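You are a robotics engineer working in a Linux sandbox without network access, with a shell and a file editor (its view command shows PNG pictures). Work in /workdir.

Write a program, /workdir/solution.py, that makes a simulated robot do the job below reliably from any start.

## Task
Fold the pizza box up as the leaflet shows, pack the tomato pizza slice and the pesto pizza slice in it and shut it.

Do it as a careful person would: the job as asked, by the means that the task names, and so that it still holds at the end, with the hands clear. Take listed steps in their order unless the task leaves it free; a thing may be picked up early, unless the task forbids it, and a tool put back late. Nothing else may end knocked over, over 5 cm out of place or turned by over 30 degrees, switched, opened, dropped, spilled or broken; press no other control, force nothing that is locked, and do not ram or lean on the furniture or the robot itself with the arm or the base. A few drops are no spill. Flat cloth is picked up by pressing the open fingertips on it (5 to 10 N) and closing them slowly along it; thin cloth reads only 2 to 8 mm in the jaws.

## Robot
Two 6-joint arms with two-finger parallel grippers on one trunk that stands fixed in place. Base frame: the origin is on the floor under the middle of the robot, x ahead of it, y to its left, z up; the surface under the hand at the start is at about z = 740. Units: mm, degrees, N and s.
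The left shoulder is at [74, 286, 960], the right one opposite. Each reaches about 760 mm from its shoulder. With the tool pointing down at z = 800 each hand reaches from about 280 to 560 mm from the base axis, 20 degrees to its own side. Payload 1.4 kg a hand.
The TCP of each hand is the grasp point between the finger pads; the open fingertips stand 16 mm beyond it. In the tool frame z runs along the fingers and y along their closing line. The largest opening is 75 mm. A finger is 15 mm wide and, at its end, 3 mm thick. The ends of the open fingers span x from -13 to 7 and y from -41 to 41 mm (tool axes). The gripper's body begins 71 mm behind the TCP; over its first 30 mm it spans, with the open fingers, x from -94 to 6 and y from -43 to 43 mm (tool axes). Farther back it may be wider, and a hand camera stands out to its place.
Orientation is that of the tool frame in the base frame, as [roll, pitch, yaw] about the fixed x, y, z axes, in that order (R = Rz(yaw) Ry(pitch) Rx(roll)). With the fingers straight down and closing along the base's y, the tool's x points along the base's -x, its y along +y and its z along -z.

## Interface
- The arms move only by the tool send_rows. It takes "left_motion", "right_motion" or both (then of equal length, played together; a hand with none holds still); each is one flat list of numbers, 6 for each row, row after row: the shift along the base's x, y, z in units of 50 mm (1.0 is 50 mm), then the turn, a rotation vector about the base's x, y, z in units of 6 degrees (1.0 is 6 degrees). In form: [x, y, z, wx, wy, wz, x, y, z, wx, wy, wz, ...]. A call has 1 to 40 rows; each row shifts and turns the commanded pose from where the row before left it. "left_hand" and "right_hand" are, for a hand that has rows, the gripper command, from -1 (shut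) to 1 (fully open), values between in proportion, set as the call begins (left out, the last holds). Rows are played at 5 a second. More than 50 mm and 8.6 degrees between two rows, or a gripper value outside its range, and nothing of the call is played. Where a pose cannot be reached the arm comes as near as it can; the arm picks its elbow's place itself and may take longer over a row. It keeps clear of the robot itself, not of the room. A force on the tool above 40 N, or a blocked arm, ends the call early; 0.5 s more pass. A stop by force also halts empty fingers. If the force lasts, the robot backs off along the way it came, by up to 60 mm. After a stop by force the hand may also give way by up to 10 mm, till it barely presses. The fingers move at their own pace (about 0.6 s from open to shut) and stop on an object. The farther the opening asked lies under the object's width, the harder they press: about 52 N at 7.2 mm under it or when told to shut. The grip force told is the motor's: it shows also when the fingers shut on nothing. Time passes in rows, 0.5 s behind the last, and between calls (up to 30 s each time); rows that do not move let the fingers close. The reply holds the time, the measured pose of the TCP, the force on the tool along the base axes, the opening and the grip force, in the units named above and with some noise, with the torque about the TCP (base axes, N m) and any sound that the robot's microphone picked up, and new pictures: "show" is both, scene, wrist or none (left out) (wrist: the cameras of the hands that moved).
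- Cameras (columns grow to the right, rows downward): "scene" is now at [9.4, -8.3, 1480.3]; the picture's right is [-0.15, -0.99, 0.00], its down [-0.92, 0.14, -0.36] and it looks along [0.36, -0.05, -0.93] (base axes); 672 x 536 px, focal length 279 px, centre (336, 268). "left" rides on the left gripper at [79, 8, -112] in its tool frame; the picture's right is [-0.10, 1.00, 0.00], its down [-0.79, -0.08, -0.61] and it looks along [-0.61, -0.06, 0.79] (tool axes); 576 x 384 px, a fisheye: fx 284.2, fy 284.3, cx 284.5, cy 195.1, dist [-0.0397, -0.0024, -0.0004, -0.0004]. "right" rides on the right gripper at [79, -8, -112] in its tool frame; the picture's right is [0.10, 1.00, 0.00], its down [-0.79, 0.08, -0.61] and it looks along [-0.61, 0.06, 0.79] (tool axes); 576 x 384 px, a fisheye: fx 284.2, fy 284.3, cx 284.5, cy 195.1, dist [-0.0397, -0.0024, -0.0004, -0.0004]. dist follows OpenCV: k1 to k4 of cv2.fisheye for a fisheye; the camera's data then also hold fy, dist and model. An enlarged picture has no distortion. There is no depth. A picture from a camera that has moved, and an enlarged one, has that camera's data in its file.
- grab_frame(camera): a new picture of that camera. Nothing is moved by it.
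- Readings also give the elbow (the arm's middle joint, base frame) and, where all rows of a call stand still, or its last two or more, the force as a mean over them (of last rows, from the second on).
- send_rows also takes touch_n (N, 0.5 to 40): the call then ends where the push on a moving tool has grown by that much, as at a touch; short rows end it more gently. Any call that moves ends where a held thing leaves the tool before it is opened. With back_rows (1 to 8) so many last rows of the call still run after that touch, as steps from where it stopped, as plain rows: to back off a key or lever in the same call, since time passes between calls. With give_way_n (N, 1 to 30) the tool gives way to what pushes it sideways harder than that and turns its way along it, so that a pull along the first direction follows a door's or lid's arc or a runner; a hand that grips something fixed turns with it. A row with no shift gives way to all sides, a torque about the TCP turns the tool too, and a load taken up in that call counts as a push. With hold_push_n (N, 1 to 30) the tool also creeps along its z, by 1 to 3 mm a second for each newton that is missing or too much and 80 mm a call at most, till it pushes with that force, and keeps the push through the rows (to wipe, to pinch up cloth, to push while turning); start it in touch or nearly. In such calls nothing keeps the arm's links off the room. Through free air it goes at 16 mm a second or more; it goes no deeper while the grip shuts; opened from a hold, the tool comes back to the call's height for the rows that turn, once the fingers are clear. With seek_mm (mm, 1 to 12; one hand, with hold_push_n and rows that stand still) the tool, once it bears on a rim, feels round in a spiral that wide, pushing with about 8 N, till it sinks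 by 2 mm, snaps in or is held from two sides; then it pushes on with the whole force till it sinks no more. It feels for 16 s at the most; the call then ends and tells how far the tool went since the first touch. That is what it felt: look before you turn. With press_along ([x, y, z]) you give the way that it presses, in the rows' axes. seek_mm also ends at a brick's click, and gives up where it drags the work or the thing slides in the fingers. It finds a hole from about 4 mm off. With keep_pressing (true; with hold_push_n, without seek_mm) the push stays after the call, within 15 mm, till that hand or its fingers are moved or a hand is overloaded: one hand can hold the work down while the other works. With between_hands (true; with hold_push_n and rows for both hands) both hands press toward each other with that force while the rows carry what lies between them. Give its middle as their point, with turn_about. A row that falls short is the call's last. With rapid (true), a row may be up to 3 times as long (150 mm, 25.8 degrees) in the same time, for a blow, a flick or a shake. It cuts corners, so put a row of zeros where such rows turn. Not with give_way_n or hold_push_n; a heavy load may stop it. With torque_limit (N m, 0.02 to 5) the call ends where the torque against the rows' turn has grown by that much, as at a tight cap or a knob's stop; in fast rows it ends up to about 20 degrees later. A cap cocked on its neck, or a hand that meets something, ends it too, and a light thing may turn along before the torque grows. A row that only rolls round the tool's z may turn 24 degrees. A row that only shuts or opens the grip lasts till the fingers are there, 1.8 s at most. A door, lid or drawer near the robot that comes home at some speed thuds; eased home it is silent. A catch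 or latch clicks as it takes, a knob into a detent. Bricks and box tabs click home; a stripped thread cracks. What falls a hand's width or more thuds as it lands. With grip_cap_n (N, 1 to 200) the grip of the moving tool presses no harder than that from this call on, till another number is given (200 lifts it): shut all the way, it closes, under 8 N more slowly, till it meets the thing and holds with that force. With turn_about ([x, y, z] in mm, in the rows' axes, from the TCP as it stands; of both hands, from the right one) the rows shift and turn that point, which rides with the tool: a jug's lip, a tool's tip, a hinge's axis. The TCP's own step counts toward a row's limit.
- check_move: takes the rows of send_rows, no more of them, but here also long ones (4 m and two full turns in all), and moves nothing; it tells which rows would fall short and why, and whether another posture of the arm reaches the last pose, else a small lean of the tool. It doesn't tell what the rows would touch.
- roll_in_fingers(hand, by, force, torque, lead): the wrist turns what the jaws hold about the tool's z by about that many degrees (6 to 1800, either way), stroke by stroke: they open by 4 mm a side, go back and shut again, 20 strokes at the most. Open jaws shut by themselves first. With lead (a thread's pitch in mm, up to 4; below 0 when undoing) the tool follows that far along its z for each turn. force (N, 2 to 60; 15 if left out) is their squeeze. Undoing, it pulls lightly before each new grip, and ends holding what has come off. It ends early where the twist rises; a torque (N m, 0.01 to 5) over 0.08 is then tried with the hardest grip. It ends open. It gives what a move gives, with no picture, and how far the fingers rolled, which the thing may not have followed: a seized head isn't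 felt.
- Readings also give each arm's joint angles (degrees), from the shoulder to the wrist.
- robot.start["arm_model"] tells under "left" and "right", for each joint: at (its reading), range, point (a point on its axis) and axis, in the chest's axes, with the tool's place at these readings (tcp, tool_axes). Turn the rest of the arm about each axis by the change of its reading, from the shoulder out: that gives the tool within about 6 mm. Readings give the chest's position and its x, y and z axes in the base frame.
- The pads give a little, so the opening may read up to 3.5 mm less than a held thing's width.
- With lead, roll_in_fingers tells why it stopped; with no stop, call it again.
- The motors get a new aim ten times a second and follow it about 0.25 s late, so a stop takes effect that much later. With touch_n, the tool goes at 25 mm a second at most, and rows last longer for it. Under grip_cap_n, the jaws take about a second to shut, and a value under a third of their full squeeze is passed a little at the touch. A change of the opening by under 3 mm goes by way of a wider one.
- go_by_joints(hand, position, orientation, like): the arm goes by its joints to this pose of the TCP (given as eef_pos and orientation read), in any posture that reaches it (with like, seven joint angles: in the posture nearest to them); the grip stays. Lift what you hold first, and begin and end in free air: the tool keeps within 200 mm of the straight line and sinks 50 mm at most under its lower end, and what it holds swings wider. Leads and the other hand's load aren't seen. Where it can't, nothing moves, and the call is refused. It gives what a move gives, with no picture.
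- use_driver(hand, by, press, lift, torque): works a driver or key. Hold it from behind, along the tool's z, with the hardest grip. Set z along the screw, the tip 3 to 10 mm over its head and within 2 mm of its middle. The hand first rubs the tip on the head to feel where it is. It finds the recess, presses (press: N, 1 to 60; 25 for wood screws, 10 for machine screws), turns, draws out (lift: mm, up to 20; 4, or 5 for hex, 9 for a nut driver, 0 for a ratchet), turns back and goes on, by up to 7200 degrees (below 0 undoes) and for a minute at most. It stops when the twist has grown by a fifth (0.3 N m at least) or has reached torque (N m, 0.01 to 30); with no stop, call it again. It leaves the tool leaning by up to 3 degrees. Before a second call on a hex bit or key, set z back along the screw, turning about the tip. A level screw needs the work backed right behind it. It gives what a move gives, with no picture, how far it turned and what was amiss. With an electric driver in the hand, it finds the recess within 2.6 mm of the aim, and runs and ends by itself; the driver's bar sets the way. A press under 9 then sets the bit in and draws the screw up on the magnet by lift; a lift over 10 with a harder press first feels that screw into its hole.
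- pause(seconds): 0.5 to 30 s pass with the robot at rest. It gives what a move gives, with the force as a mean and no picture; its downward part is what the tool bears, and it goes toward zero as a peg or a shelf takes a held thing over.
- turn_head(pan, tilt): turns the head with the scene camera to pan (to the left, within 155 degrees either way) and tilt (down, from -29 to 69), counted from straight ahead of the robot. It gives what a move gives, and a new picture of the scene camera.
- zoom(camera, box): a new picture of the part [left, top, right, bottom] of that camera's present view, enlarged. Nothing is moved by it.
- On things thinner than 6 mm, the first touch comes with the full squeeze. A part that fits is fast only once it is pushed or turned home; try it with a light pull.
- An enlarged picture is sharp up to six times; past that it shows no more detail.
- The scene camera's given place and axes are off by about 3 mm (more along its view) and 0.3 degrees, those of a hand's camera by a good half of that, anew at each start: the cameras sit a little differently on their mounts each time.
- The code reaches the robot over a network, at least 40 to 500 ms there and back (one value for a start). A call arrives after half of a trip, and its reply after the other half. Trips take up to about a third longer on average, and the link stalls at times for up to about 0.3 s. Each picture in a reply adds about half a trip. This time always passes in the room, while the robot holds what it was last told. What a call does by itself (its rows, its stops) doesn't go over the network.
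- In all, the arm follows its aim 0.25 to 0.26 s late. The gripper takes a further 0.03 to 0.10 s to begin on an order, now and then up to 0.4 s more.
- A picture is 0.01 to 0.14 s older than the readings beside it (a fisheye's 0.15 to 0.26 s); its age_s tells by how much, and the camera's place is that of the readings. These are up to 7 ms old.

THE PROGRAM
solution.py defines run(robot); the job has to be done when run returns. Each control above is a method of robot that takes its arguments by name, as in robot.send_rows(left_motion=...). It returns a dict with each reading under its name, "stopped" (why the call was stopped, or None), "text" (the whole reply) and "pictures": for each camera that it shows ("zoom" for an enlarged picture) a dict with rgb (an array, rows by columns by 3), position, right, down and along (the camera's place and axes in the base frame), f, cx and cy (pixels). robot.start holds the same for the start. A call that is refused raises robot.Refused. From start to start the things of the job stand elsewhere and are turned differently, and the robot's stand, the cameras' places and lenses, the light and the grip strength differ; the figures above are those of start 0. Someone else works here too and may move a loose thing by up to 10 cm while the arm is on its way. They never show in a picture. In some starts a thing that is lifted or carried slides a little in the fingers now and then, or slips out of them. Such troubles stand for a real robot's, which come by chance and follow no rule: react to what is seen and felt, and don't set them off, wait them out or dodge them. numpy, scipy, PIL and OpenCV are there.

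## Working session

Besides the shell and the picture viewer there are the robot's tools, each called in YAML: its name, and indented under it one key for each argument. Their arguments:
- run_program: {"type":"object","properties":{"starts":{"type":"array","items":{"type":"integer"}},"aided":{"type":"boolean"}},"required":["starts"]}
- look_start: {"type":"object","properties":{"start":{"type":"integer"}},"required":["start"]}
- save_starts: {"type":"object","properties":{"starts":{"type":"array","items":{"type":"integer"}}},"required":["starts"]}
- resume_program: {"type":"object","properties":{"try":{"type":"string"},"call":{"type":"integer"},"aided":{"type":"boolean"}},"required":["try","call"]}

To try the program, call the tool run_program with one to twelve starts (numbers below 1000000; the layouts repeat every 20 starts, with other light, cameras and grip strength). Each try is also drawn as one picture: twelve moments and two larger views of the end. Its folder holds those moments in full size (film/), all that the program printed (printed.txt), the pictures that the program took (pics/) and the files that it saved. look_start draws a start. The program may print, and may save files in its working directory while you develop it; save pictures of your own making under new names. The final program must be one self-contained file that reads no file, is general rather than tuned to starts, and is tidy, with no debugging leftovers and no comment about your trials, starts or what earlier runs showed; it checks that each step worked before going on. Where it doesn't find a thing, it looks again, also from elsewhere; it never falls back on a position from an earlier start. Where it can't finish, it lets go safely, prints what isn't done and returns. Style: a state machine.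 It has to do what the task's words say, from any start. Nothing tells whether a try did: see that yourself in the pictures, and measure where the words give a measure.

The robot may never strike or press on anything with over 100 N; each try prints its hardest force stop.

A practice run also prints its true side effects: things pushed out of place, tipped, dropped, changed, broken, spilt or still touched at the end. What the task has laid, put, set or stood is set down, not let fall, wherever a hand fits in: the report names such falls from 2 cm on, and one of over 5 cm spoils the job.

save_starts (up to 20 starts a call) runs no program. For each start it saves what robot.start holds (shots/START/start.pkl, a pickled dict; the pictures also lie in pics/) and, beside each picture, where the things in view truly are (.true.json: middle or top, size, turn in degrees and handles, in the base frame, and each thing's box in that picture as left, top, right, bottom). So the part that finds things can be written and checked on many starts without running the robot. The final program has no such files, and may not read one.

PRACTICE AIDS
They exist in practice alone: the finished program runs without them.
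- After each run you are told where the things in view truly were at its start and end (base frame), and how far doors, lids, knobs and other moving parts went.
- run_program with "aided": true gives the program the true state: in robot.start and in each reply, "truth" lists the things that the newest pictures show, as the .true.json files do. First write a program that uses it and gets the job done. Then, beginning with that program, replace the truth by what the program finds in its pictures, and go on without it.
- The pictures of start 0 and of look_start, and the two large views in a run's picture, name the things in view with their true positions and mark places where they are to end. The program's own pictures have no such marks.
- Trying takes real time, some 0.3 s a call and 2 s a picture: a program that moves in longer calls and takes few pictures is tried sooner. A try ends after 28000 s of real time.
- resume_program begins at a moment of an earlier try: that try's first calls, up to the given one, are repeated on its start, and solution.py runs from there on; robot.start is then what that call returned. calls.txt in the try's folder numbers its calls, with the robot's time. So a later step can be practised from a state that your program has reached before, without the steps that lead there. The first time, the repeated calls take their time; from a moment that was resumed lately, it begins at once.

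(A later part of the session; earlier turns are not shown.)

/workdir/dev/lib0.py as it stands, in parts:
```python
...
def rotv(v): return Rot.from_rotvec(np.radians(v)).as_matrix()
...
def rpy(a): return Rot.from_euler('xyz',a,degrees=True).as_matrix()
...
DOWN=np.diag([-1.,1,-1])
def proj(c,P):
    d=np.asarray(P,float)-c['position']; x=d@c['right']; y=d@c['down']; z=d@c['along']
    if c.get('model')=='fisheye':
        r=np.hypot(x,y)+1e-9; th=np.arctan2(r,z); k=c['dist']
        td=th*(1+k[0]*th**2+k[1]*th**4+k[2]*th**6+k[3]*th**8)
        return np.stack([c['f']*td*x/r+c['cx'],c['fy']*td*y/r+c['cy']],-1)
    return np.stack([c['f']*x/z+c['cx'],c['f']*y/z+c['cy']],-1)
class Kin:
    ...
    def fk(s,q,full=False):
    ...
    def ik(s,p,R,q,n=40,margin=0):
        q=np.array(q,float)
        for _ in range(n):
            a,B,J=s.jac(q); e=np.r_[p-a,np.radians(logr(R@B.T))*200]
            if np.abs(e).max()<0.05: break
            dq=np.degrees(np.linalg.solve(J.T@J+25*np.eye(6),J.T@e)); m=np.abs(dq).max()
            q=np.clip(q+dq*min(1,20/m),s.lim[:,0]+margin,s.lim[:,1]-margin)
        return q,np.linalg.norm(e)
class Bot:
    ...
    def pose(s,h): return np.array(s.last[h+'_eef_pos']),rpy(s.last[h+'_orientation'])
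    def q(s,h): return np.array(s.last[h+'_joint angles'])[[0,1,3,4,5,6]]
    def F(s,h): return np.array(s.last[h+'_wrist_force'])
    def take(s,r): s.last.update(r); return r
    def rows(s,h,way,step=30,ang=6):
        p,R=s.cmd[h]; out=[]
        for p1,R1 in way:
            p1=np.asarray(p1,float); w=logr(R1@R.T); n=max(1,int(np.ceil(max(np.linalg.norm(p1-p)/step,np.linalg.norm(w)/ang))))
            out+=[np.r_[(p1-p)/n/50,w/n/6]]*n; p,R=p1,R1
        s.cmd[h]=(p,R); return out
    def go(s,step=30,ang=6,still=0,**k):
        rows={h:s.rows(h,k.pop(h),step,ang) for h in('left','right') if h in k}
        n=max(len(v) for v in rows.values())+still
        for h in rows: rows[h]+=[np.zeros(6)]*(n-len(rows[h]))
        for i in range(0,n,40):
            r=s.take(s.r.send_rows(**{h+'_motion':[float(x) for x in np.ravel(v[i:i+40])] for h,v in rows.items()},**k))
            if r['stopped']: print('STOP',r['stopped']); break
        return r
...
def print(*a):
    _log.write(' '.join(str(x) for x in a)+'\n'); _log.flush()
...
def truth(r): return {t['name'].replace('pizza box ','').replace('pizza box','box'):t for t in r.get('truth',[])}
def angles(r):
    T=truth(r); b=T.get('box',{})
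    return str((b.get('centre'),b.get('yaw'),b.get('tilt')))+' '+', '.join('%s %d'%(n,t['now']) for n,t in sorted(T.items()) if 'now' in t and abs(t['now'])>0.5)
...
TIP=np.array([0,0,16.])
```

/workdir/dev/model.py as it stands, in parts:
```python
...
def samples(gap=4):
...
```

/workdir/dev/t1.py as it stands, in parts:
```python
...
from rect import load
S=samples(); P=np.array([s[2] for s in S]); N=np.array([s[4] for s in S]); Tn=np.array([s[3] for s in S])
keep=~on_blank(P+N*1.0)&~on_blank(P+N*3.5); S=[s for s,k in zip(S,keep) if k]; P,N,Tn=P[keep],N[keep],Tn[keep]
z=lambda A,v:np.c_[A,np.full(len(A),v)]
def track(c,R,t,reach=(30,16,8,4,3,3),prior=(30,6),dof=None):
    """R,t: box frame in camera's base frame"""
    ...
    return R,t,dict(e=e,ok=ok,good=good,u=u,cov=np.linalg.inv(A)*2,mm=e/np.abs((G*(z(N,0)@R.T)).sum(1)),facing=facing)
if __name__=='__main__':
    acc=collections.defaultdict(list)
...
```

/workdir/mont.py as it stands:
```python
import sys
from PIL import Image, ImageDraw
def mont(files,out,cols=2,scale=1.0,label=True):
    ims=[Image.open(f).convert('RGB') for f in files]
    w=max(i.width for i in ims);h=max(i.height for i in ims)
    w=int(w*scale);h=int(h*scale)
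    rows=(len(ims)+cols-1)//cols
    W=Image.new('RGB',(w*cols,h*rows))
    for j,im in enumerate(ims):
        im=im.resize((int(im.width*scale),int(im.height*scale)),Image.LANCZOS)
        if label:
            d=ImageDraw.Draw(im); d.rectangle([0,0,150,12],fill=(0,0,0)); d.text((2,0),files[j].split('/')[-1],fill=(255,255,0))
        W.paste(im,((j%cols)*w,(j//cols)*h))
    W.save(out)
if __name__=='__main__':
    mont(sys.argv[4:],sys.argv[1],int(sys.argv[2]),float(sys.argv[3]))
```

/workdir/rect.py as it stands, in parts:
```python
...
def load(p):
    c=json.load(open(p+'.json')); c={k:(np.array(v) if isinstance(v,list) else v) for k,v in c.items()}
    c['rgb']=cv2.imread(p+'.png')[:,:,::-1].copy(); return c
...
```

```bash
cd /workdir; python3 - <<'EOF'
t=open('dev/t1.py').read()
body=t[t.index('S=samples()'):t.index("if __name__")]
body=body.replace("S=samples(); P=","S=samples(); P=")
open('dev/track0.py','w').write(body.replace('z=lambda','zz=lambda').replace('X=z(','X=zz(').replace('+z(','+zz(').replace('(z(N','(zz(N'))
EOF
cat >> dev/track0.py <<'EOF'
class Exp(Bot):
    """poses in the box frame (z above the table), of the fingertip centre"""
    def __init__(s,robot,box=None):
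        super().__init__(robot); s.scene=robot.start['pictures'].get('scene')
        s.r0=robot.grab_frame(camera='scene'); s.scene=s.r0['pictures']['scene']
        if box is None: T=truth(s.r0)['box']; box=T['centre'][:2]+[T['yaw']]
        s.o=np.array([box[0],box[1],740.]); s.B=rotv([0,0,box[2]])
        s.c={h:(np.zeros(3),np.eye(3)) for h in s.cmd}
    def true(s,h,pose=None):
        p,R=pose or s.pose(h); dp,E=s.c[h]; R=s.B.T@E@R; return s.B.T@(p+dp-s.o)+R@TIP,R
    def raw(s,h,t,R):
        dp,E=s.c[h]; return s.o+s.B@(np.asarray(t,float)-R@TIP)-dp,E.T@s.B@R
    def aim(s,h): return s.true(h,s.cmd[h])
    def mv(s,**k):
        for h in('left','right'):
            if h in k: k[h]=[s.raw(h,t,R) for t,R in k[h]]
        return s.go(**k)
    def see(s,h,r=None,keep=True,tag=''):
        r=r or s.go(**{h:[s.cmd[h]]},show='wrist'); c=r['pictures'][h]; p,Rt=s.pose(h); dp,E=s.c[h]; t0=s.o+[0,0,1.5]
        R,t,I=track(c,E.T@s.B,E.T@(t0-p-dp)+p,reach=(30,16,8,4,3,3))
        E=s.B@R.T; old=s.c[h]; s.c[h]=(E@(p-t)+t0-p,E); tt,RR=s.true(h)
        print(tag,'see',h[0],'tip',tt,'d',s.c[h][0],'n',I['good'].sum(),'cmd-read',s.B.T@(s.cmd[h][0]-p),'F',s.B.T@s.F(h),angles(r))
        if not keep: s.c[h]=old
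        return tt,RR
    def st(s,h,tag=''):
        print(tag,h[0],'tip',s.true(h)[0],'cmd-read',s.B.T@(s.cmd[h][0]-s.pose(h)[0]),'F',s.B.T@s.F(h),'w',s.last[h+'_grip_width'])
    def put(s,h,t,R,n=2,**k):
        s.mv(**{h:[(t,R)]},**k)
        for i in range(n):
            a,A=s.aim(h); b,Bm=s.true(h); s.mv(**{h:[(a+(t-b)*.8,R)]})
def ori(yaw=0,az=0,tilt=0):
    """fingers lean by tilt so that the tip points toward azimuth az; tool x points to azimuth yaw+180"""
    return rotv(tilt*np.array([np.sin(np.radians(az)),-np.cos(np.radians(az)),0]))@rotv([0,0,yaw])@DOWN
EOF
cat > b.sh <<'EOF'
cat dev/lib0.py dev/model.py dev/track0.py dev/${1:-e1}.py > solution.py
EOF
cat > dev/e1.py <<'EOF'
def run(robot):
    b=Exp(robot,(356,120,.8))
    Rr=ori(55,55,30)
    b.mv(right=[([-30,-320,200],Rr),([-40,-60,60],Rr)],right_hand=-1); b.see('right')
    b.mv(right=[([-40,-60,8],Rr)]); b.see('right')
    for zc in (3,-2,-7,-12,-17):
        b.mv(right=[([-40,-60,zc],Rr)],step=5); b.see('right',keep=False,tag=zc)
    Rl=ori()
    b.mv(left=[([135,20,150],Rl),([135,20,30],Rl)],left_hand=-1); b.see('left')
    b.mv(left=[([135,20,6],Rl)]); b.see('left')
    for zc in (2,-2,-6):
        b.mv(left=[([135,20,zc],Rl)],step=5); b.see('left',keep=False,tag=zc)
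    for x in (128,122,117,112):
        b.mv(left=[([x,20,-4],Rl)],step=3); b.see('left',keep=False,tag=x)
    for a in (0,8,16,24,35,50,65,80,95,110,125):
        t=np.radians(a)
        r=b.mv(left=[([112-37*(1-np.cos(t))+min(a,35)/35*8,20,37*np.sin(min(t,0.6))],Rl)],step=3,show='both'); b.see('left',r,keep=False,tag=a)
    r=b.mv(left=[([135,20,25],Rl),([135,20,100],Rl)],step=10,show='both'); print(angles(r))
    robot.pause(seconds=10); print(angles(robot.grab_frame(camera='scene')))
EOF
sh b.sh
```

```text
(no output)
```

run_program:
  starts: [6]
  aided: true

```text
start 6: the program ran to its end; ended at 71 s after 47 calls; force stops 0; side effects: pizza is still touched; picture: runs/007_start6/film.png
truly, at the start (base frame, mm): pizza box middle [356.0, 120.0, 741.0], turned 1.0 degrees; tomato pizza slice middle [458.0, -245.0, 763.0], turned -113.0 degrees; pizza box inside top [356.0, 122.0, 743.0], turned 1.0 degrees; pesto pizza slice middle [547.0, -290.0, 763.0], turned -120.0 degrees; pizza box lid flap middle [352.0, 421.0, 741.0], turned to 0.0 degrees (shut 90.0, open 0.0); pizza box lid middle [353.0, 326.0, 741.0], turned to 0.0 degrees (shut 90.0, open 0.0); pizza box right lid wing middle [444.0, 330.0, 741.0], turned to 0.0 degrees (shut 90.0, open 0.0); pizza box left lid wing middle [262.0, 327.0, 741.0], turned to 0.0 degrees (shut 90.0, open 0.0); slim beaker middle [400.0, -790.0, 796.0], turned -90.0 degrees; pizza box back wall middle [354.0, 226.0, 741.0], turned to -0.0 degrees (shut 90.0, open 0.0); pizza box right back ear middle [454.0, 226.0, 741.0], turned to 0.0 degrees (shut 90.0, open 0.0); beaker ring middle [256.0, -839.0, 748.0], turned -82.0 degrees; pizza box left back ear middle [255.0, 223.0, 741.0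], turned to 0.0 degrees (shut 90.0, open 0.0); spacer tube middle [430.0, -900.0, 790.0], turned -90.0 degrees; leaflet middle [656.0, 231.0, 873.0], turned -80.0 degrees; serving board middle [502.0, -267.0, 746.0], turned -116.0 degrees
truly, at the end (base frame, mm): pizza box middle [363.0, 130.0, 741.0], turned 1.0 degrees; tomato pizza slice middle [458.0, -245.0, 763.0], turned -113.0 degrees; pizza box inside top [363.0, 132.0, 743.0], turned 1.0 degrees; pesto pizza slice middle [547.0, -290.0, 763.0], turned -120.0 degrees; pizza box front wall middle [364.0, 25.0, 742.0], turned to 0.0 degrees (shut 90.0, open 0.0); pizza box left front ear middle [265.0, 23.0, 742.0], turned to 0.0 degrees (shut 90.0, open 0.0); pizza box wall top middle [365.0, 3.0, 742.0], turned to -0.0 degrees (shut 90.0, open 0.0); pizza box left side middle [263.0, 129.0, 742.0], turned to 0.0 degrees (shut 90.0, open 0.0); pizza box inner wall middle [365.0, -18.0, 742.0], turned to -0.0 degrees (shut 90.0, open 0.0); pizza box right front ear middle [464.0, 26.0, 742.0], turned to 0.0 degrees (shut 90.0, open 0.0); pizza box right side middle [463.0, 132.0, 742.0], turned to 0.1 degrees (shut 90.0, open 0.0); pizza box back wall middle [361.0, 236.0, 741.0], turned to 0.0 degrees (shut 90.0, open 0.0); pizza box left back ear middle [261.0, 233.0, 742.0], turned to 0.0 degrees (shut 90.0, open 0.0); pizza box right back ear middle [461.0, 236.0, 742.0], turned to 0.0 degrees (shut 90.0, open 0.0); leaflet middle [656.0, 231.0, 873.0], turned -80.0 degrees; pizza box right lid wing middle [450.0, 340.0, 742.0], turned to 0.0 degrees (shut 90.0, open 0.0)
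truly, parts that move: pizza box lid flap turns from 90 (shut) to 0 (open) degrees: 0 at the start, 0 to 0 on the way, -0 at the end; pizza box lid turns from 90 (shut) to 0 (open) degrees: 0 at the start, 0 to 0 on the way, -0 at the end; pizza box right lid wing turns from 90 (shut) to 0 (open) degrees: 0 at the start, 0 to 0 on the way, 0 at the end; pizza box left lid wing turns from 90 (shut) to 0 (open) degrees: 0 at the start, 0 to 0 on the way, 0 at the end; pizza box back wall turns from 90 (shut) to 0 (open) degrees: -0 at the start, -0 to -0 on the way, 0 at the end; pizza box right back ear turns from 90 (shut) to 0 (open) degrees: 0 at the start, 0 to 0 on the way, 0 at the end; pizza box left back ear turns from 90 (shut) to 0 (open) degrees: 0 at the start, 0 to 0 on the way, 0 at the end; pizza box front wall turns from 90 (shut) to 0 (open) degrees: -0 at the start, -0 to -0 on the way, 0 at the end
```

```bash
cd /workdir; R=$(ls -d runs/* | tail -1); cat $R/log.txt; P=$R/pics; python3 mont.py /tmp/a.png 4 0.6 $(ls $P/*left.png | tail -n 12)
```

```text
 see r tip [-41.6 -69.9  57.6] d [-0.1 -8.4 -3.1] n 227 cmd-read [ 0.9  1.2 -1. ] F [ 0.1  0.4 -0.5] ([356.0, 120.0, 741.0], 1.0, 0) 
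 see r tip [-38.3 -59.5  11.5] d [ 0.2 -9.  -3.4] n 206 cmd-read [-1.3 -1.  -3.7] F [-0.6  0.4  0.8] ([356.0, 120.0, 741.0], 1.0, 0) 
3 see r tip [-39.  -59.1   9.1] d [ 0.2 -9.4 -3.4] n 207 cmd-read [-1.  -1.2 -6.1] F [-0.6 -1.   1. ] ([356.0, 121.0, 741.0], 1.0, 0) 
-2 see r tip [-38.6 -58.9   9. ] d [ -0.6 -11.1  -3.2] n 206 cmd-read [ -2.1  -3.  -10.8] F [-0.2 -1.1  3.3] ([357.0, 122.0, 741.0], 1.0, 0) 
-7 see r tip [-38.9 -58.8   9.2] d [ -1.9 -12.7  -2.8] n 207 cmd-read [ -3.   -4.6 -15.4] F [-0.7 -1.7  5. ] ([358.0, 124.0, 741.0], 1.0, 0) 
-12 see r tip [-38.8 -58.6   9.2] d [ -3.2 -14.8  -2.7] n 207 cmd-read [ -4.4  -6.8 -20.3] F [-3.  -2.8  7.3] ([360.0, 126.0, 741.0], 1.0, 0) 
-17 see r tip [-38.9 -58.5   9.3] d [ -5.2 -17.2  -2.4] n 209 cmd-read [ -6.2  -9.1 -25. ] F [-2.8 -3.  10.4] ([362.0, 129.0, 741.0], 1.0, 0) 
 see l tip [127.5  19.8 149.3] d [-5.1 -7.7 -2.1] n 162 cmd-read [   2.7   -7.3 -121.4] F [-1.5  1.2  0.1] ([362.0, 129.0, 741.0], 1.0, 0) 
 see l tip [131.2  23.  129.9] d [-5.3 -9.2 -2. ] n 159 cmd-read [   3.7   -4.3 -123.8] F [-0.  -0.3  0.3] ([362.0, 129.0, 741.0], 1.0, 0) 
2 see l tip [130.6  24.7 123.4] d [-5.5 -9.5 -2.2] n 164 cmd-read [   4.3   -5.  -121.6] F [-0.2 -0.2  0.5] ([362.0, 129.0, 741.0], 1.0, 0) 
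-2 see l tip [130.5  25.4 117.4] d [-5.6 -9.2 -2.5] n 160 cmd-read [   4.2   -5.3 -119.9] F [-0.1 -0.5  0.8] ([362.0, 129.0, 741.0], 1.0, 0) 
-6 see l tip [130.7  25.4 113.3] d [-5.1 -9.6 -2.7] n 162 cmd-read [   4.5   -5.7 -120. ] F [ 0.5 -0.5 -0.4] ([362.0, 129.0, 741.0], 1.0, 0) 
128 see l tip [123.7  27.1 113.3] d [-5.6 -8.6 -2.4] n 163 cmd-read [   4.    -6.5 -117.7] F [ 1.2 -0.3 -0.6] ([362.0, 129.0, 741.0], 1.0, 0) 
122 see l tip [118.6  29.3 112. ] d [-4.9 -7.5 -2.6] n 166 cmd-read [   3.8   -7.6 -116.6] F [ 1.7 -1.  -0.2] ([362.0, 129.0, 741.0], 1.0, 0) 
117 see l tip [113.4  30.  112.7] d [-5.  -7.6 -2.4] n 167 cmd-read [   3.9   -8.4 -117.1] F [ 0.7 -0.4 -0.4] ([362.0, 129.0, 741.0], 1.0, 0) 
112 see l tip [109.2  31.3 113.3] d [-4.8 -7.3 -2.3] n 163 cmd-read [   3.3   -9.3 -117.6] F [ 1.6 -0.8  0.1] ([362.0, 129.0, 741.0], 1.0, 0) 
0 see l tip [108.8  30.7 116.4] d [-4.5 -7.6 -2.5] n 167 cmd-read [   4.    -9.  -116.9] F [-0.8  0.6  0.4] ([362.0, 129.0, 741.0], 1.0, 0) 
8 see l tip [111.3  29.7 124.6] d [-4.8 -7.7 -2.6] n 164 cmd-read [   2.9   -8.2 -120. ] F [-1.1  0.3 -0.9] ([362.0, 129.0, 741.0], 1.0, 0) 
16 see l tip [111.5  29.5 130.2] d [-4.9 -7.4 -2.4] n 168 cmd-read [   3.3   -7.8 -120.4] F [ 0.2 -0.1 -0.5] ([362.0, 130.0, 741.0], 1.0, 0) 
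24 see l tip [112.1  29.1 135.2] d [-4.  -7.8 -3. ] n 166 cmd-read [   3.7   -7.8 -121.1] F [-1.3  0.2 -0.5] ([362.0, 130.0, 741.0], 1.0, 0) 
35 see l tip [111.2  29.4 140. ] d [-4.4 -7.8 -2.7] n 168 cmd-read [   3.1   -8.  -119.8] F [-0.8  0.  -0.2] ([362.0, 130.0, 741.0], 1.0, 0) 
50 see l tip [103.7  30.8 138.9] d [-5.1 -7.4 -1.7] n 169 cmd-read [   3.4   -9.  -117.7] F [ 3.4 -1.3 -0.1] ([362.0, 130.0, 741.0], 1.0, 0) 
65 see l tip [ 96.1  30.5 138.3] d [-4.1 -7.5 -2.3] n 168 cmd-read [   3.7   -8.7 -117.7] F [ 2.  -0.4  1.3] ([362.0, 130.0, 741.0], 1.0, 0) 
80 see l tip [ 86.6  30.5 138.4] d [-5.1 -7.7 -2.7] n 168 cmd-read [   3.    -8.9 -118.2] F [ 4.8 -0.9  0.7] ([362.0, 130.0, 741.0], 1.0, 0) 
95 see l tip [ 77.3  30.7 139.1] d [-4.7 -7.  -2.1] n 168 cmd-read [   3.1   -8.5 -118.3] F [ 1.9 -0.2  0.2] ([362.0, 130.0, 741.0], 1.0, 0) 
110 see l tip [ 67.7  30.8 139.4] d [-4.6 -7.1 -2.4] n 168 cmd-read [   3.5   -8.6 -118.9] F [ 3.3 -0.4  0.2] ([362.0, 130.0, 741.0], 1.0, 0) 
125 see l tip [ 58.5  31.2 139.7] d [-4.9 -7.6 -2.1] n 172 cmd-read [   3.8   -9.5 -118.9] F [ 1.4 -0.2  0. ] ([362.0, 130.0, 741.0], 1.0, 0) 
([362.0, 130.0, 741.0], 1.0, 0) 
([363.0, 130.0, 741.0], 1.0, 0) 
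```

View /tmp/a.png

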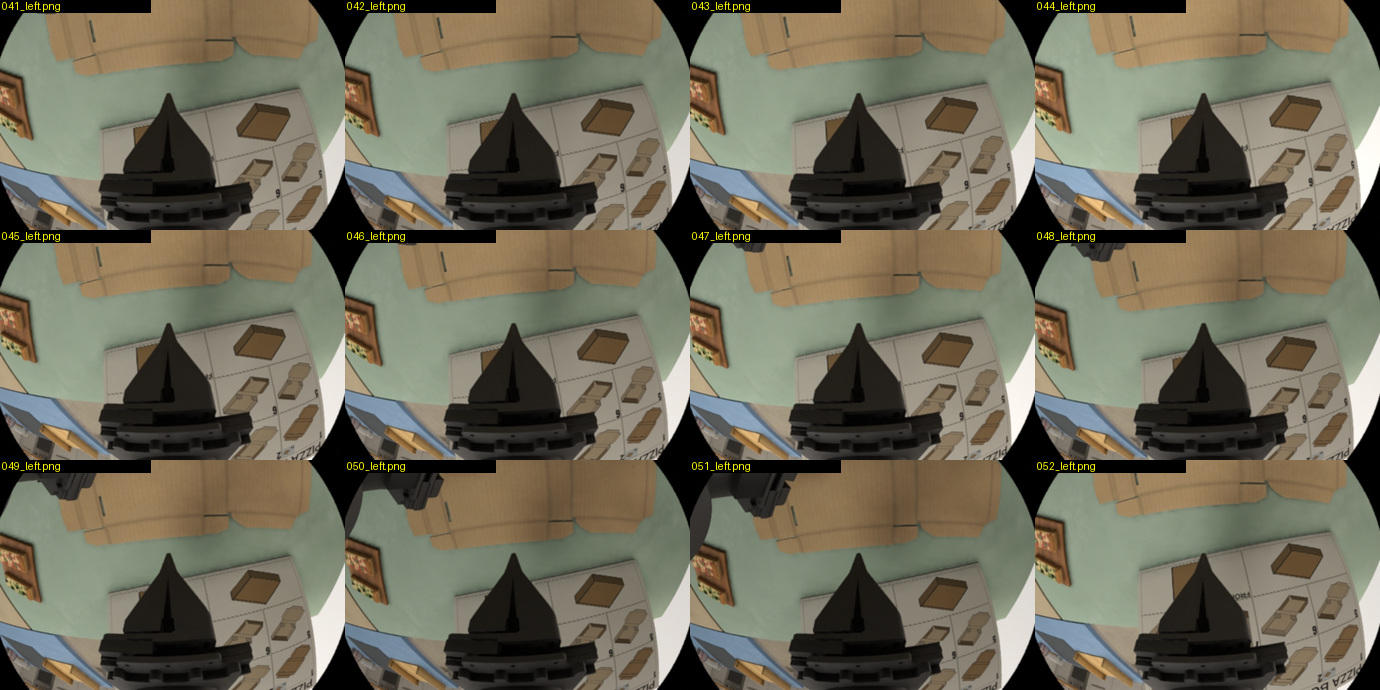

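```bash
cd /workdir; cat > dev/t4.py <<'EOF'
import sys; sys.path.insert(0,'/workdir/dev')
from t1 import *
np.set_printoptions(precision=2)
def finger_fit(c,p,R,width,G):
    lum=cv2.GaussianBlur(c['rgb'].astype(np.float32).mean(2),(0,0),.6); g=width/2
    X=[];N=[];grp=[]
    for s in(-1,1):
        for f in np.linspace(0.05,1,10):
            X.append([6,s*(g+G[0]+(G[1]-G[0])*f),15-23*f]);N.append([0,s,0]);grp.append((0,f))
            X.append([-6-16*f,s*(g+G[2]+(G[3]-G[2])*f),15-23*f]);N.append([0,-s,0]);grp.append((1,f))
        for y in(1.2,1.5,1.8): X.append([6,s*(g+y),G[4]]);N.append([0,0,1]);grp.append((2,0))
    X=np.array(X);N=np.array(N,float);grp=np.array(grp);d=np.zeros(3)
    T=np.where(grp[:,:1]==0,[0,0,-23.]+N*(G[1]-G[0]),np.where(grp[:,:1]==1,[-16,0,-23.],[0,1.,0]))
    pr=lambda Y:proj(c,p+(Y+d)@R.T)
    for r in(12,6,3,2):
        u=pr(X); t=pr(X+T*.02)-u; n=np.c_[t[:,1],-t[:,0]]; n/=np.linalg.norm(n,axis=1)[:,None]; n*=np.sign(((pr(X+N*.5)-u)*n).sum(1))[:,None]
        s=np.arange(-r-1,r+1.1,.25); U=(u[:,None]+n[:,None]*s[None,:,None]).astype(np.float32)
        L=cv2.remap(lum,U[...,0],U[...,1],cv2.INTER_LINEAR); gr=(L[:,8:]-L[:,:-8])*(L[:,:-8]<90); k=gr.argmax(1); i=np.arange(len(k))
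        w=np.maximum(gr-gr[i,k][:,None]*.6,0)*(np.abs(np.arange(gr.shape[1])-k[:,None])<8); off=(w*s[4:-4]).sum(1)/(w.sum(1)+1e-9); ok=gr[i,k]>10
        J=np.stack([((pr(X+v*.1)-u)*n).sum(1)*10 for v in np.eye(3)],1); x=np.zeros(3)
        for it in range(5):
            e=off-J@x; wt=ok/(1+(e/max(.4,r/3/(1+it)))**2)
            x=np.linalg.solve(J.T@(J*wt[:,None])+np.eye(3)*.02,J.T@(wt*off)-.02*d)
        d=d+x
    e=(off-J@x)/np.abs((J*N).sum(1))
    return d,e,ok,grp
if __name__=='__main__':
  G=np.array([3,7,0,0,16.])
  for rep in range(4):
    D=[];E=[]
    for i in range(20):
        s=pickle.load(open(f'/workdir/shots/{i}/start.pkl','rb'))
        for h in('left','right'):
            d,e,ok,grp=finger_fit(s['pictures'][h],np.array(s[h+'_eef_pos']),rpy(s[h+'_orientation']),s[h+'_grip_width'],G)
            D.append(d);E.append(np.where(ok,e,np.nan))
            if rep==3 and i in(6,9): print(i,h,d,np.nanstd(E[-1]))
    D=np.array(D);E=np.nanmedian(E,0); print(G,'mean L',np.median(D[::2],0),'R',np.median(D[1::2],0),'sd',D.std(0),'res',E.std())
    for k,sg in((0,1),(1,-1)):
        m=grp[:,0]==k; a=np.polyfit(grp[m,1],E[m],1); G[2*k]+=sg*a[1]; G[2*k+1]+=sg*(a[0]+a[1])
    G[4]+=E[grp[:,0]==2].mean()
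  print(D.T)
  for run in('006_start6','006_start9'):
    st,data=pickle.load(open(f'/workdir/runs/{run}/data.pkl','rb'))
    for h in('left','right'):
        D=np.array([finger_fit(r['pictures'][h],np.array(r[h+'_eef_pos']),rpy(r[h+'_orientation']),r[h+'_grip_width'],G)[0] for hh,r in data if hh==h]); print(run,h,np.median(D,0),D.std(0))
EOF
python3 dev/t4.py
```

```text
[ 3.  7.  0.  0. 16.] mean L [-0.04 -0.06  0.61] R [-0.62 -0.54 -0.52] sd [1.6  1.32 1.67] res 0.14748737539516577
[ 3.01  7.07  0.18 -0.26 15.79] mean L [-0.09 -0.05  0.76] R [-0.66 -0.55 -0.46] sd [1.59 1.32 1.69] res 0.07693524587548912
[ 3.01  7.08  0.21 -0.26 15.74] mean L [-0.11 -0.05  0.82] R [-0.69 -0.55 -0.42] sd [1.59 1.32 1.69] res 0.07986348653803955
6 left [ 0.73 -1.72 -1.25] 0.2214621619170814
6 right [ 1.09 -0.43  2.3 ] 0.13948433013345324
9 left [ 1.57 -0.98  0.34] 0.14906348727188592
9 right [ 0.56 -1.61 -1.83] 0.14651007947047331
[ 3.02  7.08  0.23 -0.25 15.7 ] mean L [-0.13 -0.05  0.9 ] R [-0.71 -0.55 -0.32] sd [1.59 1.31 1.69] res 0.07871280131909028
[[ 0.88  2.61  0.37  0.5   2.8  -3.71 -1.03 -1.62 -2.08  2.11 -1.71  0.74  0.73  1.09  0.72 -0.98  0.08 -2.61  1.57  0.56  0.29  1.61 -0.6  -0.68 -2.44 -0.73 -0.5  -1.44 -1.67 -0.98 -0.34 -1.45
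   1.78  2.61 -0.84 -1.1   1.5   2.05 -2.01 -1.7 ]
 [ 1.09 -2.2   0.04 -1.05  1.69  0.25  0.58 -1.33  0.84  2.73 -0.1  -0.71 -1.72 -0.43 -2.08 -0.66 -1.51 -1.59 -0.98 -1.61  0.81 -1.75 -1.84 -0.27  2.53  1.69 -0.81  0.05 -0.64 -0.36  2.22  0.83
  -0.01  0.67 -0.15 -0.08  1.35 -2.43 -1.06 -1.29]
 [-0.3  -1.88  1.35 -0.03 -0.43  2.51  3.15  3.06  0.99 -0.97  1.85  2.01 -1.25  2.3   0.34 -1.95  3.18  2.84  0.34 -1.83  0.87 -0.63  1.8   1.68  1.34  3.78  1.82 -0.97 -0.   -0.44  0.92 -1.37
  -1.71 -2.63  2.84 -0.2   0.07 -1.83  0.15 -0.02]]
006_start6 left [ 0.77 -1.63 -0.99] [0.4  0.52 0.35]
006_start6 right [ 0.83 -0.82  2.75] [0.21 0.35 0.21]
006_start9 left [ 1.25 -1.06  0.23] [0.48 0.54 0.24]
006_start9 right [ 0.71 -1.66 -1.24] [0.27 0.28 0.15]
```

```bash
cd /workdir; python3 - <<'EOF'
t=open('dev/t4.py').read()
body=t[t.index('def finger_fit'):t.index("if __name__")].replace("width,G)","width,G=(3,7.1,.2,-.25,15.8))")
s=open('dev/track0.py').read()
s=s.replace("class Exp(Bot):",body+"class Exp(Bot):")
s=s.replace("s.c={h:(np.zeros(3),np.eye(3)) for h in s.cmd}","""s.c={h:(np.zeros(3),np.eye(3)) for h in s.cmd}
        if 'arm_model' in robot.start:
            s.am=robot.start['arm_model']; s.mount={h:finger_fit(robot.start['pictures'][h],*s.pose(h),s.last[h+'_grip_width'])[0] for h in s.cmd}
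        s.K={h:Kin(s.am[h]) for h in s.cmd}""")
s=s.replace("s.c[h]=(E@(p-t)+t0-p,E)","s.c[h]=(E@(p+Rt@s.mount[h]-t)+t0-p,E)")
open('dev/track0.py','w').write(s)
s=open('dev/lib0.py').read()
s=s.replace("def take(s,r): s.last.update(r); return r","""def take(s,r):
        s.last.update(r)
        for l in r['text'].split('\\n'):
            if not l.startswith(('time_s','left_','right_','chest','head pan','left joints allow','right joints allow')): print('  NOTE',l)
        return r""")
s=s.replace("if r['stopped']: print('STOP',r['stopped']); break","if r['stopped']: break")
open('dev/lib0.py','w').write(s)
EOF
cat > dev/e1.py <<'EOF'
def run(robot):
    b=Exp(robot,(356,120,.8)); data=[]
    b.mv(left=[([135,20,150],ori()),([135,20,130],ori())],left_hand=-1); b.st('left')
    b.cmd['left']=b.pose('left')
    for h,R,t in (('right',ori(0,0,0),[-30,-330]),('left',ori(0,0,0),[-30,380])):
        b.mv(**{h:[(t+[100],R),(t+[10],R)],h+'_hand':-1})
        for d in ([0,0,-5],[0,0,-15],[0,0,-25],[8,0,-25],[16,0,-25],[0,0,-25],[-8,0,-25],[-16,0,-25],[0,0,-25],[0,8,-25],[0,16,-25],[0,0,-25],[0,-8,-25],[0,-16,-25],[0,0,-25],[0,0,-40],[0,0,-15],[0,0,30]):
            r=b.mv(**{h:[(np.array(t+[0])+d,R)]},step=6,still=4); b.st(h,d); data.append((h,b.cmd[h],dict(r)))
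    pickle.dump((b.am,data),open('data.pkl','wb'))
EOF
sh b.sh
```

```text
(no output)
```

run_program:
  starts: [6]
  aided: true

```text
start 6: the program ran to its end; ended at 87 s after 40 calls; force stops 0; side effects: none; picture: runs/008_start6/film.png
truly, at the start (base frame, mm): pizza box middle [356.0, 120.0, 741.0], turned 1.0 degrees; tomato pizza slice middle [458.0, -245.0, 763.0], turned -113.0 degrees; pizza box inside top [356.0, 122.0, 743.0], turned 1.0 degrees; pesto pizza slice middle [547.0, -290.0, 763.0], turned -120.0 degrees; pizza box lid flap middle [352.0, 421.0, 741.0], turned to 0.0 degrees (shut 90.0, open 0.0); pizza box lid middle [353.0, 326.0, 741.0], turned to 0.0 degrees (shut 90.0, open 0.0); pizza box right lid wing middle [444.0, 330.0, 741.0], turned to 0.0 degrees (shut 90.0, open 0.0); pizza box left lid wing middle [262.0, 327.0, 741.0], turned to 0.0 degrees (shut 90.0, open 0.0); slim beaker middle [400.0, -790.0, 796.0], turned -90.0 degrees; pizza box back wall middle [354.0, 226.0, 741.0], turned to -0.0 degrees (shut 90.0, open 0.0); pizza box right back ear middle [454.0, 226.0, 741.0], turned to 0.0 degrees (shut 90.0, open 0.0); beaker ring middle [256.0, -839.0, 748.0], turned -82.0 degrees; pizza box left back ear middle [255.0, 223.0, 741.0], turned to 0.0 degrees (shut 90.0, open 0.0); spacer tube middle [430.0, -900.0, 790.0], turned -90.0 degrees; leaflet middle [656.0, 231.0, 873.0], turned -80.0 degrees; serving board middle [502.0, -267.0, 746.0], turned -116.0 degrees
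truly, at the end (base frame, mm): pizza box middle [356.0, 120.0, 741.0], turned 1.0 degrees; tomato pizza slice middle [458.0, -245.0, 763.0], turned -113.0 degrees; pizza box inside top [356.0, 122.0, 743.0], turned 1.0 degrees; pesto pizza slice middle [547.0, -290.0, 763.0], turned -120.0 degrees; pizza box lid flap middle [352.0, 421.0, 741.0], turned to 0.0 degrees (shut 90.0, open 0.0); pizza box lid middle [353.0, 326.0, 741.0], turned to 0.0 degrees (shut 90.0, open 0.0); pizza box left lid wing middle [262.0, 327.0, 741.0], turned to 0.0 degrees (shut 90.0, open 0.0); serving board middle [502.0, -267.0, 746.0], turned -116.0 degrees; pizza box inner wall middle [358.0, -28.0, 741.0], turned to 0.0 degrees (shut 90.0, open 0.0); pizza box wall top middle [358.0, -7.0, 741.0], turned to 0.0 degrees (shut 90.0, open 0.0); pizza box right lid wing middle [444.0, 330.0, 741.0], turned to 0.0 degrees (shut 90.0, open 0.0); pizza box front wall middle [358.0, 15.0, 741.0], turned to -0.0 degrees (shut 90.0, open 0.0); pizza box left front ear middle [258.0, 13.0, 741.0], turned to 0.0 degrees (shut 90.0, open 0.0); pizza box right front ear middle [457.0, 16.0, 741.0], turned to 0.0 degrees (shut 90.0, open 0.0); pizza box back wall middle [354.0, 226.0, 741.0], turned to -0.0 degrees (shut 90.0, open 0.0); pizza box left back ear middle [255.0, 223.0, 741.0], turned to 0.0 degrees (shut 90.0, open 0.0)
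truly, parts that move: pizza box lid flap turns from 90 (shut) to 0 (open) degrees: 0 at the start, 0 to 0 on the way, 0 at the end; pizza box lid turns from 90 (shut) to 0 (open) degrees: 0 at the start, 0 to 0 on the way, 0 at the end; pizza box right lid wing turns from 90 (shut) to 0 (open) degrees: 0 at the start, 0 to 0 on the way, 0 at the end; pizza box left lid wing turns from 90 (shut) to 0 (open) degrees: 0 at the start, 0 to 0 on the way, 0 at the end; pizza box back wall turns from 90 (shut) to 0 (open) degrees: -0 at the start, -0 to -0 on the way, -0 at the end; pizza box right back ear turns from 90 (shut) to 0 (open) degrees: 0 at the start, 0 to 0 on the way, 0 at the end; pizza box left back ear turns from 90 (shut) to 0 (open) degrees: 0 at the start, 0 to 0 on the way, 0 at the end; pizza box right side turns from 90 (shut) to 0 (open) degrees: 0 at the start, 0 to 0 on the way, 0 at the end
```

```bash
cd /workdir; R=$(ls -d runs/* | tail -1); head -22 $R/log.txt | cut -c1-400; cat > dev/t5.py <<'EOF'
import sys; sys.path.insert(0,'/workdir/dev')
from t1 import *
np.set_printoptions(precision=2)
am,data=pickle.load(open(sys.argv[1]+'/data.pkl','rb'))
X=[];Y=[]
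for h,(pc,Rc),r in data:
    K=Kin(am[h]); q=np.array(r[h+'_joint angles'])[[0,1,3,4,5,6]]
    p=np.array(r[h+'_eef_pos']);R=rpy(r[h+'_orientation'])
    q0,_=K.ik(p,R,q); qc,_=K.ik(pc,Rc,q); a,B,A,P=K.fk(q0,True)
    tau=np.cross(A,p-P)@np.array(r[h+'_wrist_force'])/1000+A@np.array(r[h+'_moment'])
    X.append(np.radians(q0-qc));Y.append(tau)
X=np.array(X);Y=np.array(Y)
for j in range(6):
    for sl in(slice(0,18),slice(18,36)):
        k=np.polyfit(X[sl,j],Y[sl,j],1); print(j,k,'res',(Y[sl,j]-np.polyval(k,X[sl,j])).std().round(3),'range',np.ptp(Y[sl,j]).round(2))
EOF
python3 dev/t5.py $R
```

```text
  NOTE left hand out of reach, approached as far as the arm can: row 13 (row 13: joint 4 at its end (1 is at the shoulder); short by 6.0 mm and 0.0 degrees)
 l tip [132.4  27.2 152.4] cmd-read [  2.8  -7.2 -22.4] F [-0.9 -0.1  0.8] w 0.0
[0, 0, -5] r tip [ -27.7 -328.3   -1. ] cmd-read [-2.2 -1.6 -4. ] F [0.8 0.1 4.1] w 0.1
[0, 0, -15] r tip [ -27.9 -328.2   -1.6] cmd-read [ -2.   -1.7 -13.4] F [-0.5 -0.3  9.1] w 0.1
[0, 0, -25] r tip [ -27.9 -328.1   -2.3] cmd-read [ -2.   -1.8 -22.7] F [-3.  -0.9 18.7] w 0.1
[8, 0, -25] r tip [ -27.4 -329.2   -2. ] cmd-read [  4.9  -0.8 -23. ] F [-2.3 -0.8 17.1] w 0.1
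[16, 0, -25] r tip [ -27.1 -329.7   -1.9] cmd-read [ 12.2  -0.3 -23.1] F [-1.9 -0.5 15.7] w 0.1
[0, 0, -25] r tip [ -27.9 -327.7   -2. ] cmd-read [ -2.3  -2.2 -23. ] F [ 0.3 -2.3 18.5] w 0.1
[-8, 0, -25] r tip [ -28.  -327.5   -2.2] cmd-read [ -9.8  -2.3 -22.8] F [ 1.2 -1.3 18.7] w 0.1
[-16, 0, -25] r tip [ -28.4 -327.2   -2. ] cmd-read [-17.   -2.5 -23. ] F [ 2.3 -2.  20.1] w 0.1
[0, 0, -25] r tip [ -27.9 -328.5   -2. ] cmd-read [ -2.1  -1.5 -23. ] F [-1.3 -0.8 16.8] w 0.1
[0, 8, -25] r tip [ -27.8 -326.9   -2. ] cmd-read [ -2.2   4.7 -23. ] F [-0.9 -2.2 18.9] w 0.1
[0, 16, -25] r tip [ -28.1 -325.9   -1.7] cmd-read [ -2.1  11.3 -23.3] F [-1.6 -3.8 18.9] w 0.1
[0, 0, -25] r tip [ -27.7 -328.9   -2.1] cmd-read [ -2.4  -1.3 -22.9] F [ 0.2 -0.6 18.1] w 0.1
[0, -8, -25] r tip [ -27.5 -330.    -2.1] cmd-read [ -2.7  -7.6 -22.9] F [ 0.3  0.7 17. ] w 0.1
[0, -16, -25] r tip [ -27.6 -330.7   -2.2] cmd-read [ -2.6 -14.5 -22.8] F [-0.8  3.  17.3] w 0.1
[0, 0, -25] r tip [ -28.  -327.9   -2.4] cmd-read [ -2.2  -1.8 -22.6] F [-2.  -1.7 18.6] w 0.1
[0, 0, -40] r tip [ -28.1 -327.8   -3. ] cmd-read [ -2.1  -1.9 -37. ] F [-1.6 -2.8 28.8] w 0.1
[0, 0, -15] r tip [ -27.7 -327.9   -1.4] cmd-read [ -2.5  -1.8 -13.6] F [ 2.7 -0.6 12.7] w 0.1
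[0, 0, 30] r tip [ -31.7 -329.    27.3] cmd-read [ 1.6 -0.8  2.7] F [ 0.6 -0.9 -0.1] w 0.1
[0, 0, -5] l tip [-29.6 379.3  -0.3] cmd-read [-0.5  0.8 -4.7] F [-0.6 -0.7  4.1] w 0.0
[0, 0, -15] l tip [-29.6 379.5  -0.8] cmd-read [ -0.5   0.6 -14.2] F [-0.4 -0.7  9. ] w 0.0
0 [48.6  -0.12] res 0.18 range 1.81
0 [51.94 -0.08] res 0.123 range 1.58
1 [63.6  -0.93] res 0.589 range 7.36
1 [70.68 -0.76] res 0.457 range 7.42
2 [67.03 -0.19] res 0.24 range 3.09
2 [69.37 -0.17] res 0.248 range 3.13
3 [12.34 -0.2 ] res 0.318 range 1.77
3 [10.08  0.01] res 0.242 range 1.32
4 [12.01  0.09] res 0.162 range 1.29
4 [10.42 -0.07] res 0.125 range 0.92
5 [ 6.65 -0.02] res 0.044 range 0.33
5 [4.93 0.03] res 0.039 range 0.27
```

```bash
cd /workdir; python3 - <<'EOF'
s=open('dev/track0.py').read()
s=s.replace("""            if h in k: k[h]=[s.raw(h,t,R) for t,R in k[h]]""","""            if h in k: k[h]=[s.loaded(h,*w) for w in k[h]]""")
s=s.replace("    def aim(s,h)","""    def loaded(s,h,t,R,F=None,at=TIP):
        p,Rr=s.raw(h,t,R); K=s.K[h]; q,e=K.ik(p,Rr,s.q(h))
        if e>1: print('UNREACH',h,t,e,q)
        if F is None: return p,Rr
        a,B,A,P=K.fk(q,True); tau=np.cross(A,a+B@at-P)@(s.B@np.array(F,float))/1000
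        a1,B1=K.fk(q+np.degrees(tau/KQ)); return p+a1-a,B1@B.T@Rr
    def force(s,h):
        K=s.K[h]; q,_=K.ik(*s.pose(h),s.q(h)); qc,_=K.ik(*s.cmd[h],q); a,B,A,P=K.fk(q,True)
        J=np.cross(A,a+B@TIP-P)/1000; w=1/np.array([.3,.5,.4,.06,.06,.06])
        return s.B.T@np.linalg.lstsq(J*w[:,None],w*KQ*np.radians(qc-q),rcond=None)[0]
    def aim(s,h)""")
s=s.replace("'cmd-read',s.B.T@(s.cmd[h][0]-p),'F',s.B.T@s.F(h),angles(r))","'push',s.force(h),angles(r))").replace("'d',s.c[h][0],","")
s=s.replace("'cmd-read',s.B.T@(s.cmd[h][0]-s.pose(h)[0]),'F',s.B.T@s.F(h),","'push',s.force(h),")
s=s.replace("class Exp(Bot):","KQ=np.array([80,80,80,10,10,10.])\nclass Exp(Bot):")
open('dev/track0.py','w').write(s)
EOF
cat > dev/e1.py <<'EOF'
def run(robot):
    b=Exp(robot,(356,120,.8))
    Rr=ori(55,55,30)
    b.mv(right=[([-30,-320,200],Rr),([-40,-60,60],Rr)],right_hand=-1); b.see('right')
    b.mv(right=[([-40,-60,10],Rr)]); b.see('right')
    b.mv(right=[([-40,-60,6.5],Rr,[0,0,-15])],step=5); b.see('right',keep=False)
    Rl=ori()
    b.mv(left=[([80,20,100],Rl),([135,20,30],Rl)],left_hand=-1); b.see('left')
    b.mv(left=[([135,20,6],Rl)]); b.see('left')
    b.mv(left=[([132,20,0],Rl,[0,0,-2])],step=5); b.see('left',keep=False)
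    for f in (1,2,3,4):
        b.mv(left=[([125,20,0],Rl,[-f,0,-1.5])],step=3); b.see('left',keep=False,tag=f)
    for a in (0,8,16,24,35,50,65,80,95,110,125):
        t=np.radians(a); f=4 if a<20 else 2
        r=b.mv(left=[([125-37*(1-np.cos(t)),20,37*np.sin(min(t,0.6))],Rl,[-f,0,0])],step=3,show='both'); b.see('left',r,keep=False,tag=a)
    r=b.mv(left=[([135,20,25],Rl),([135,20,70],Rl)],step=10,show='both'); print(angles(r))
    robot.pause(seconds=10); print(angles(robot.grab_frame(camera='scene')))
EOF
sh b.sh
```

```text
(no output)
```

run_program:
  starts: [6]
  aided: true

```text
start 6: the program ran to its end; ended at 66 s after 35 calls; force stops 0; side effects: pizza is still touched; picture: runs/009_start6/film.png
truly, at the start (base frame, mm): pizza box middle [356.0, 120.0, 741.0], turned 1.0 degrees; tomato pizza slice middle [458.0, -245.0, 763.0], turned -113.0 degrees; pizza box inside top [356.0, 122.0, 743.0], turned 1.0 degrees; pesto pizza slice middle [547.0, -290.0, 763.0], turned -120.0 degrees; pizza box lid flap middle [352.0, 421.0, 741.0], turned to 0.0 degrees (shut 90.0, open 0.0); pizza box lid middle [353.0, 326.0, 741.0], turned to 0.0 degrees (shut 90.0, open 0.0); pizza box right lid wing middle [444.0, 330.0, 741.0], turned to 0.0 degrees (shut 90.0, open 0.0); pizza box left lid wing middle [262.0, 327.0, 741.0], turned to 0.0 degrees (shut 90.0, open 0.0); slim beaker middle [400.0, -790.0, 796.0], turned -90.0 degrees; pizza box back wall middle [354.0, 226.0, 741.0], turned to -0.0 degrees (shut 90.0, open 0.0); pizza box right back ear middle [454.0, 226.0, 741.0], turned to 0.0 degrees (shut 90.0, open 0.0); beaker ring middle [256.0, -839.0, 748.0], turned -82.0 degrees; pizza box left back ear middle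 [255.0, 223.0, 741.0], turned to 0.0 degrees (shut 90.0, open 0.0); spacer tube middle [430.0, -900.0, 790.0], turned -90.0 degrees; leaflet middle [656.0, 231.0, 873.0], turned -80.0 degrees; serving board middle [502.0, -267.0, 746.0], turned -116.0 degrees
truly, at the end (base frame, mm): pizza box middle [354.0, 122.0, 741.0], turned 2.0 degrees; tomato pizza slice middle [458.0, -245.0, 763.0], turned -113.0 degrees; pizza box inside top [354.0, 124.0, 743.0], turned 2.0 degrees; pesto pizza slice middle [547.0, -290.0, 763.0], turned -120.0 degrees; pizza box front wall middle [358.0, 17.0, 742.0], turned to 0.1 degrees (shut 90.0, open 0.0); pizza box left front ear middle [258.0, 12.0, 742.0], turned to 0.0 degrees (shut 90.0, open 0.0); pizza box wall top middle [359.0, -5.0, 742.0], turned to -0.0 degrees (shut 90.0, open 0.0); pizza box right side middle [454.0, 126.0, 742.0], turned to 1.2 degrees (shut 90.0, open 0.0); pizza box inner wall middle [359.0, -27.0, 742.0], turned to -0.0 degrees (shut 90.0, open 0.0); pizza box left side middle [254.0, 118.0, 741.0], turned to 0.1 degrees (shut 90.0, open 0.0); pizza box right back ear middle [449.0, 230.0, 742.0], turned to -0.0 degrees (shut 90.0, open 0.0); pizza box right front ear middle [458.0, 20.0, 742.0], turned to 0.0 degrees (shut 90.0, open 0.0); leaflet middle [656.0, 231.0, 873.0], turned -80.0 degrees; pizza box back wall middle [350.0, 227.0, 742.0], turned to 0.0 degrees (shut 90.0, open 0.0); pizza box left back ear middle [250.0, 223.0, 742.0], turned to 0.0 degrees (shut 90.0, open 0.0); pizza box right lid wing middle [436.0, 333.0, 742.0], turned to -0.0 degrees (shut 90.0, open 0.0)
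truly, parts that move: pizza box lid flap turns from 90 (shut) to 0 (open) degrees: 0 at the start, 0 to 0 on the way, -0 at the end; pizza box lid turns from 90 (shut) to 0 (open) degrees: 0 at the start, 0 to 0 on the way, -0 at the end; pizza box right lid wing turns from 90 (shut) to 0 (open) degrees: 0 at the start, 0 to 0 on the way, -0 at the end; pizza box left lid wing turns from 90 (shut) to 0 (open) degrees: 0 at the start, 0 to 0 on the way, 0 at the end; pizza box back wall turns from 90 (shut) to 0 (open) degrees: -0 at the start, -0 to -0 on the way, 0 at the end; pizza box right back ear turns from 90 (shut) to 0 (open) degrees: 0 at the start, 0 to 0 on the way, -0 at the end; pizza box left back ear turns from 90 (shut) to 0 (open) degrees: 0 at the start, 0 to 0 on the way, 0 at the end; pizza box front wall turns from 90 (shut) to 0 (open) degrees: -0 at the start, -0 to 0.1 on the way, 0.1 at the end
```

```bash
cd /workdir; R=$(ls -d runs/* | tail -1); cat $R/log.txt; P=$R/pics; python3 mont.py /tmp/a.png 4 0.6 $(ls $P/*left.png | tail -n 12)
```

```text
 see r tip [-42.  -70.1  55.5] n 229 push [ 0.4  0.4 -1. ] ([356.0, 120.0, 741.0], 1.0, 0) 
 see r tip [-37.9 -59.9  13.2] n 208 push [ 0.7  0.8 -2.1] ([356.0, 120.0, 741.0], 1.0, 0) 
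 see r tip [-43.  -66.    6.1] n 206 push [  0.8   0.9 -16.2] ([356.0, 120.0, 741.0], 1.0, 0) 
 see l tip [134.3  18.9  31.8] n 134 push [-0.2  0.1  0.3] ([356.0, 120.0, 741.0], 1.0, 0) 
 see l tip [133.   21.1   8.7] n 125 push [ 0.1 -0.1 -0.4] ([356.0, 120.0, 741.0], 1.0, 0) 
 see l tip [132.7  20.8   0.2] n 119 push [-0.2 -0.1 -1.4] ([356.0, 120.0, 741.0], 1.0, 0) 
1 see l tip [126.8  22.3   0.3] n 120 push [-0.9 -0.2 -1.9] ([356.0, 120.0, 741.0], 1.0, 0) 
2 see l tip [125.2  22.8   0.5] n 120 push [-1.9 -0.  -1.1] ([356.0, 120.0, 741.0], 1.0, 0) 
3 see l tip [124.7  22.7   0.3] n 120 push [-2.7 -0.1 -1.5] ([356.0, 120.0, 741.0], 1.0, 0) 
4 see l tip [124.8  22.7   0.4] n 119 push [-3.6 -0.  -1.4] ([356.0, 120.0, 741.0], 1.0, 0) 
0 see l tip [124.9  22.8   0.4] n 121 push [-3.6 -0.1 -0.3] ([356.0, 120.0, 741.0], 1.0, 0) 
8 see l tip [124.9  23.    0.6] n 122 push [-3.6 -0.   1.2] ([356.0, 121.0, 741.0], 1.0, 0) 
16 see l tip [125.2  23.2  -0.3] n 118 push [-3.7 -0.1  2.4] ([355.0, 121.0, 741.0], 1.0, 0) right side 2
24 see l tip [110.7  22.    9.2] n 135 push [-0.1 -0.2  1.5] ([354.0, 122.0, 741.0], 2.0, 0) right side 1
35 see l tip [108.3  21.7  15.5] n 139 push [-0.1 -0.3  1.2] ([354.0, 122.0, 741.0], 2.0, 0) right side 1
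50 see l tip [99.1 23.4 16.3] n 140 push [ 0.1 -0.4  1.3] ([354.0, 122.0, 741.0], 2.0, 0) right side 1
65 see l tip [91.5 24.3 17. ] n 140 push [ 0.  -0.5  0.8] ([354.0, 122.0, 741.0], 2.0, 0) right side 1
80 see l tip [82.8 24.8 16.6] n 144 push [ 0.  -0.5  0.9] ([354.0, 122.0, 741.0], 2.0, 0) right side 1
95 see l tip [73.1 23.7 16.7] n 139 push [ 0.1 -0.4  1. ] ([354.0, 122.0, 741.0], 2.0, 0) right side 1
110 see l tip [63.8 24.8 17. ] n 135 push [ 0.1 -0.4  0.9] ([354.0, 122.0, 741.0], 2.0, 0) right side 1
125 see l tip [54.6 25.3 17.9] n 132 push [ 0.  -0.5  0.9] ([354.0, 122.0, 741.0], 2.0, 0) right side 1
([354.0, 122.0, 741.0], 2.0, 0) right side 1
([354.0, 122.0, 741.0], 2.0, 0) right side 1
```

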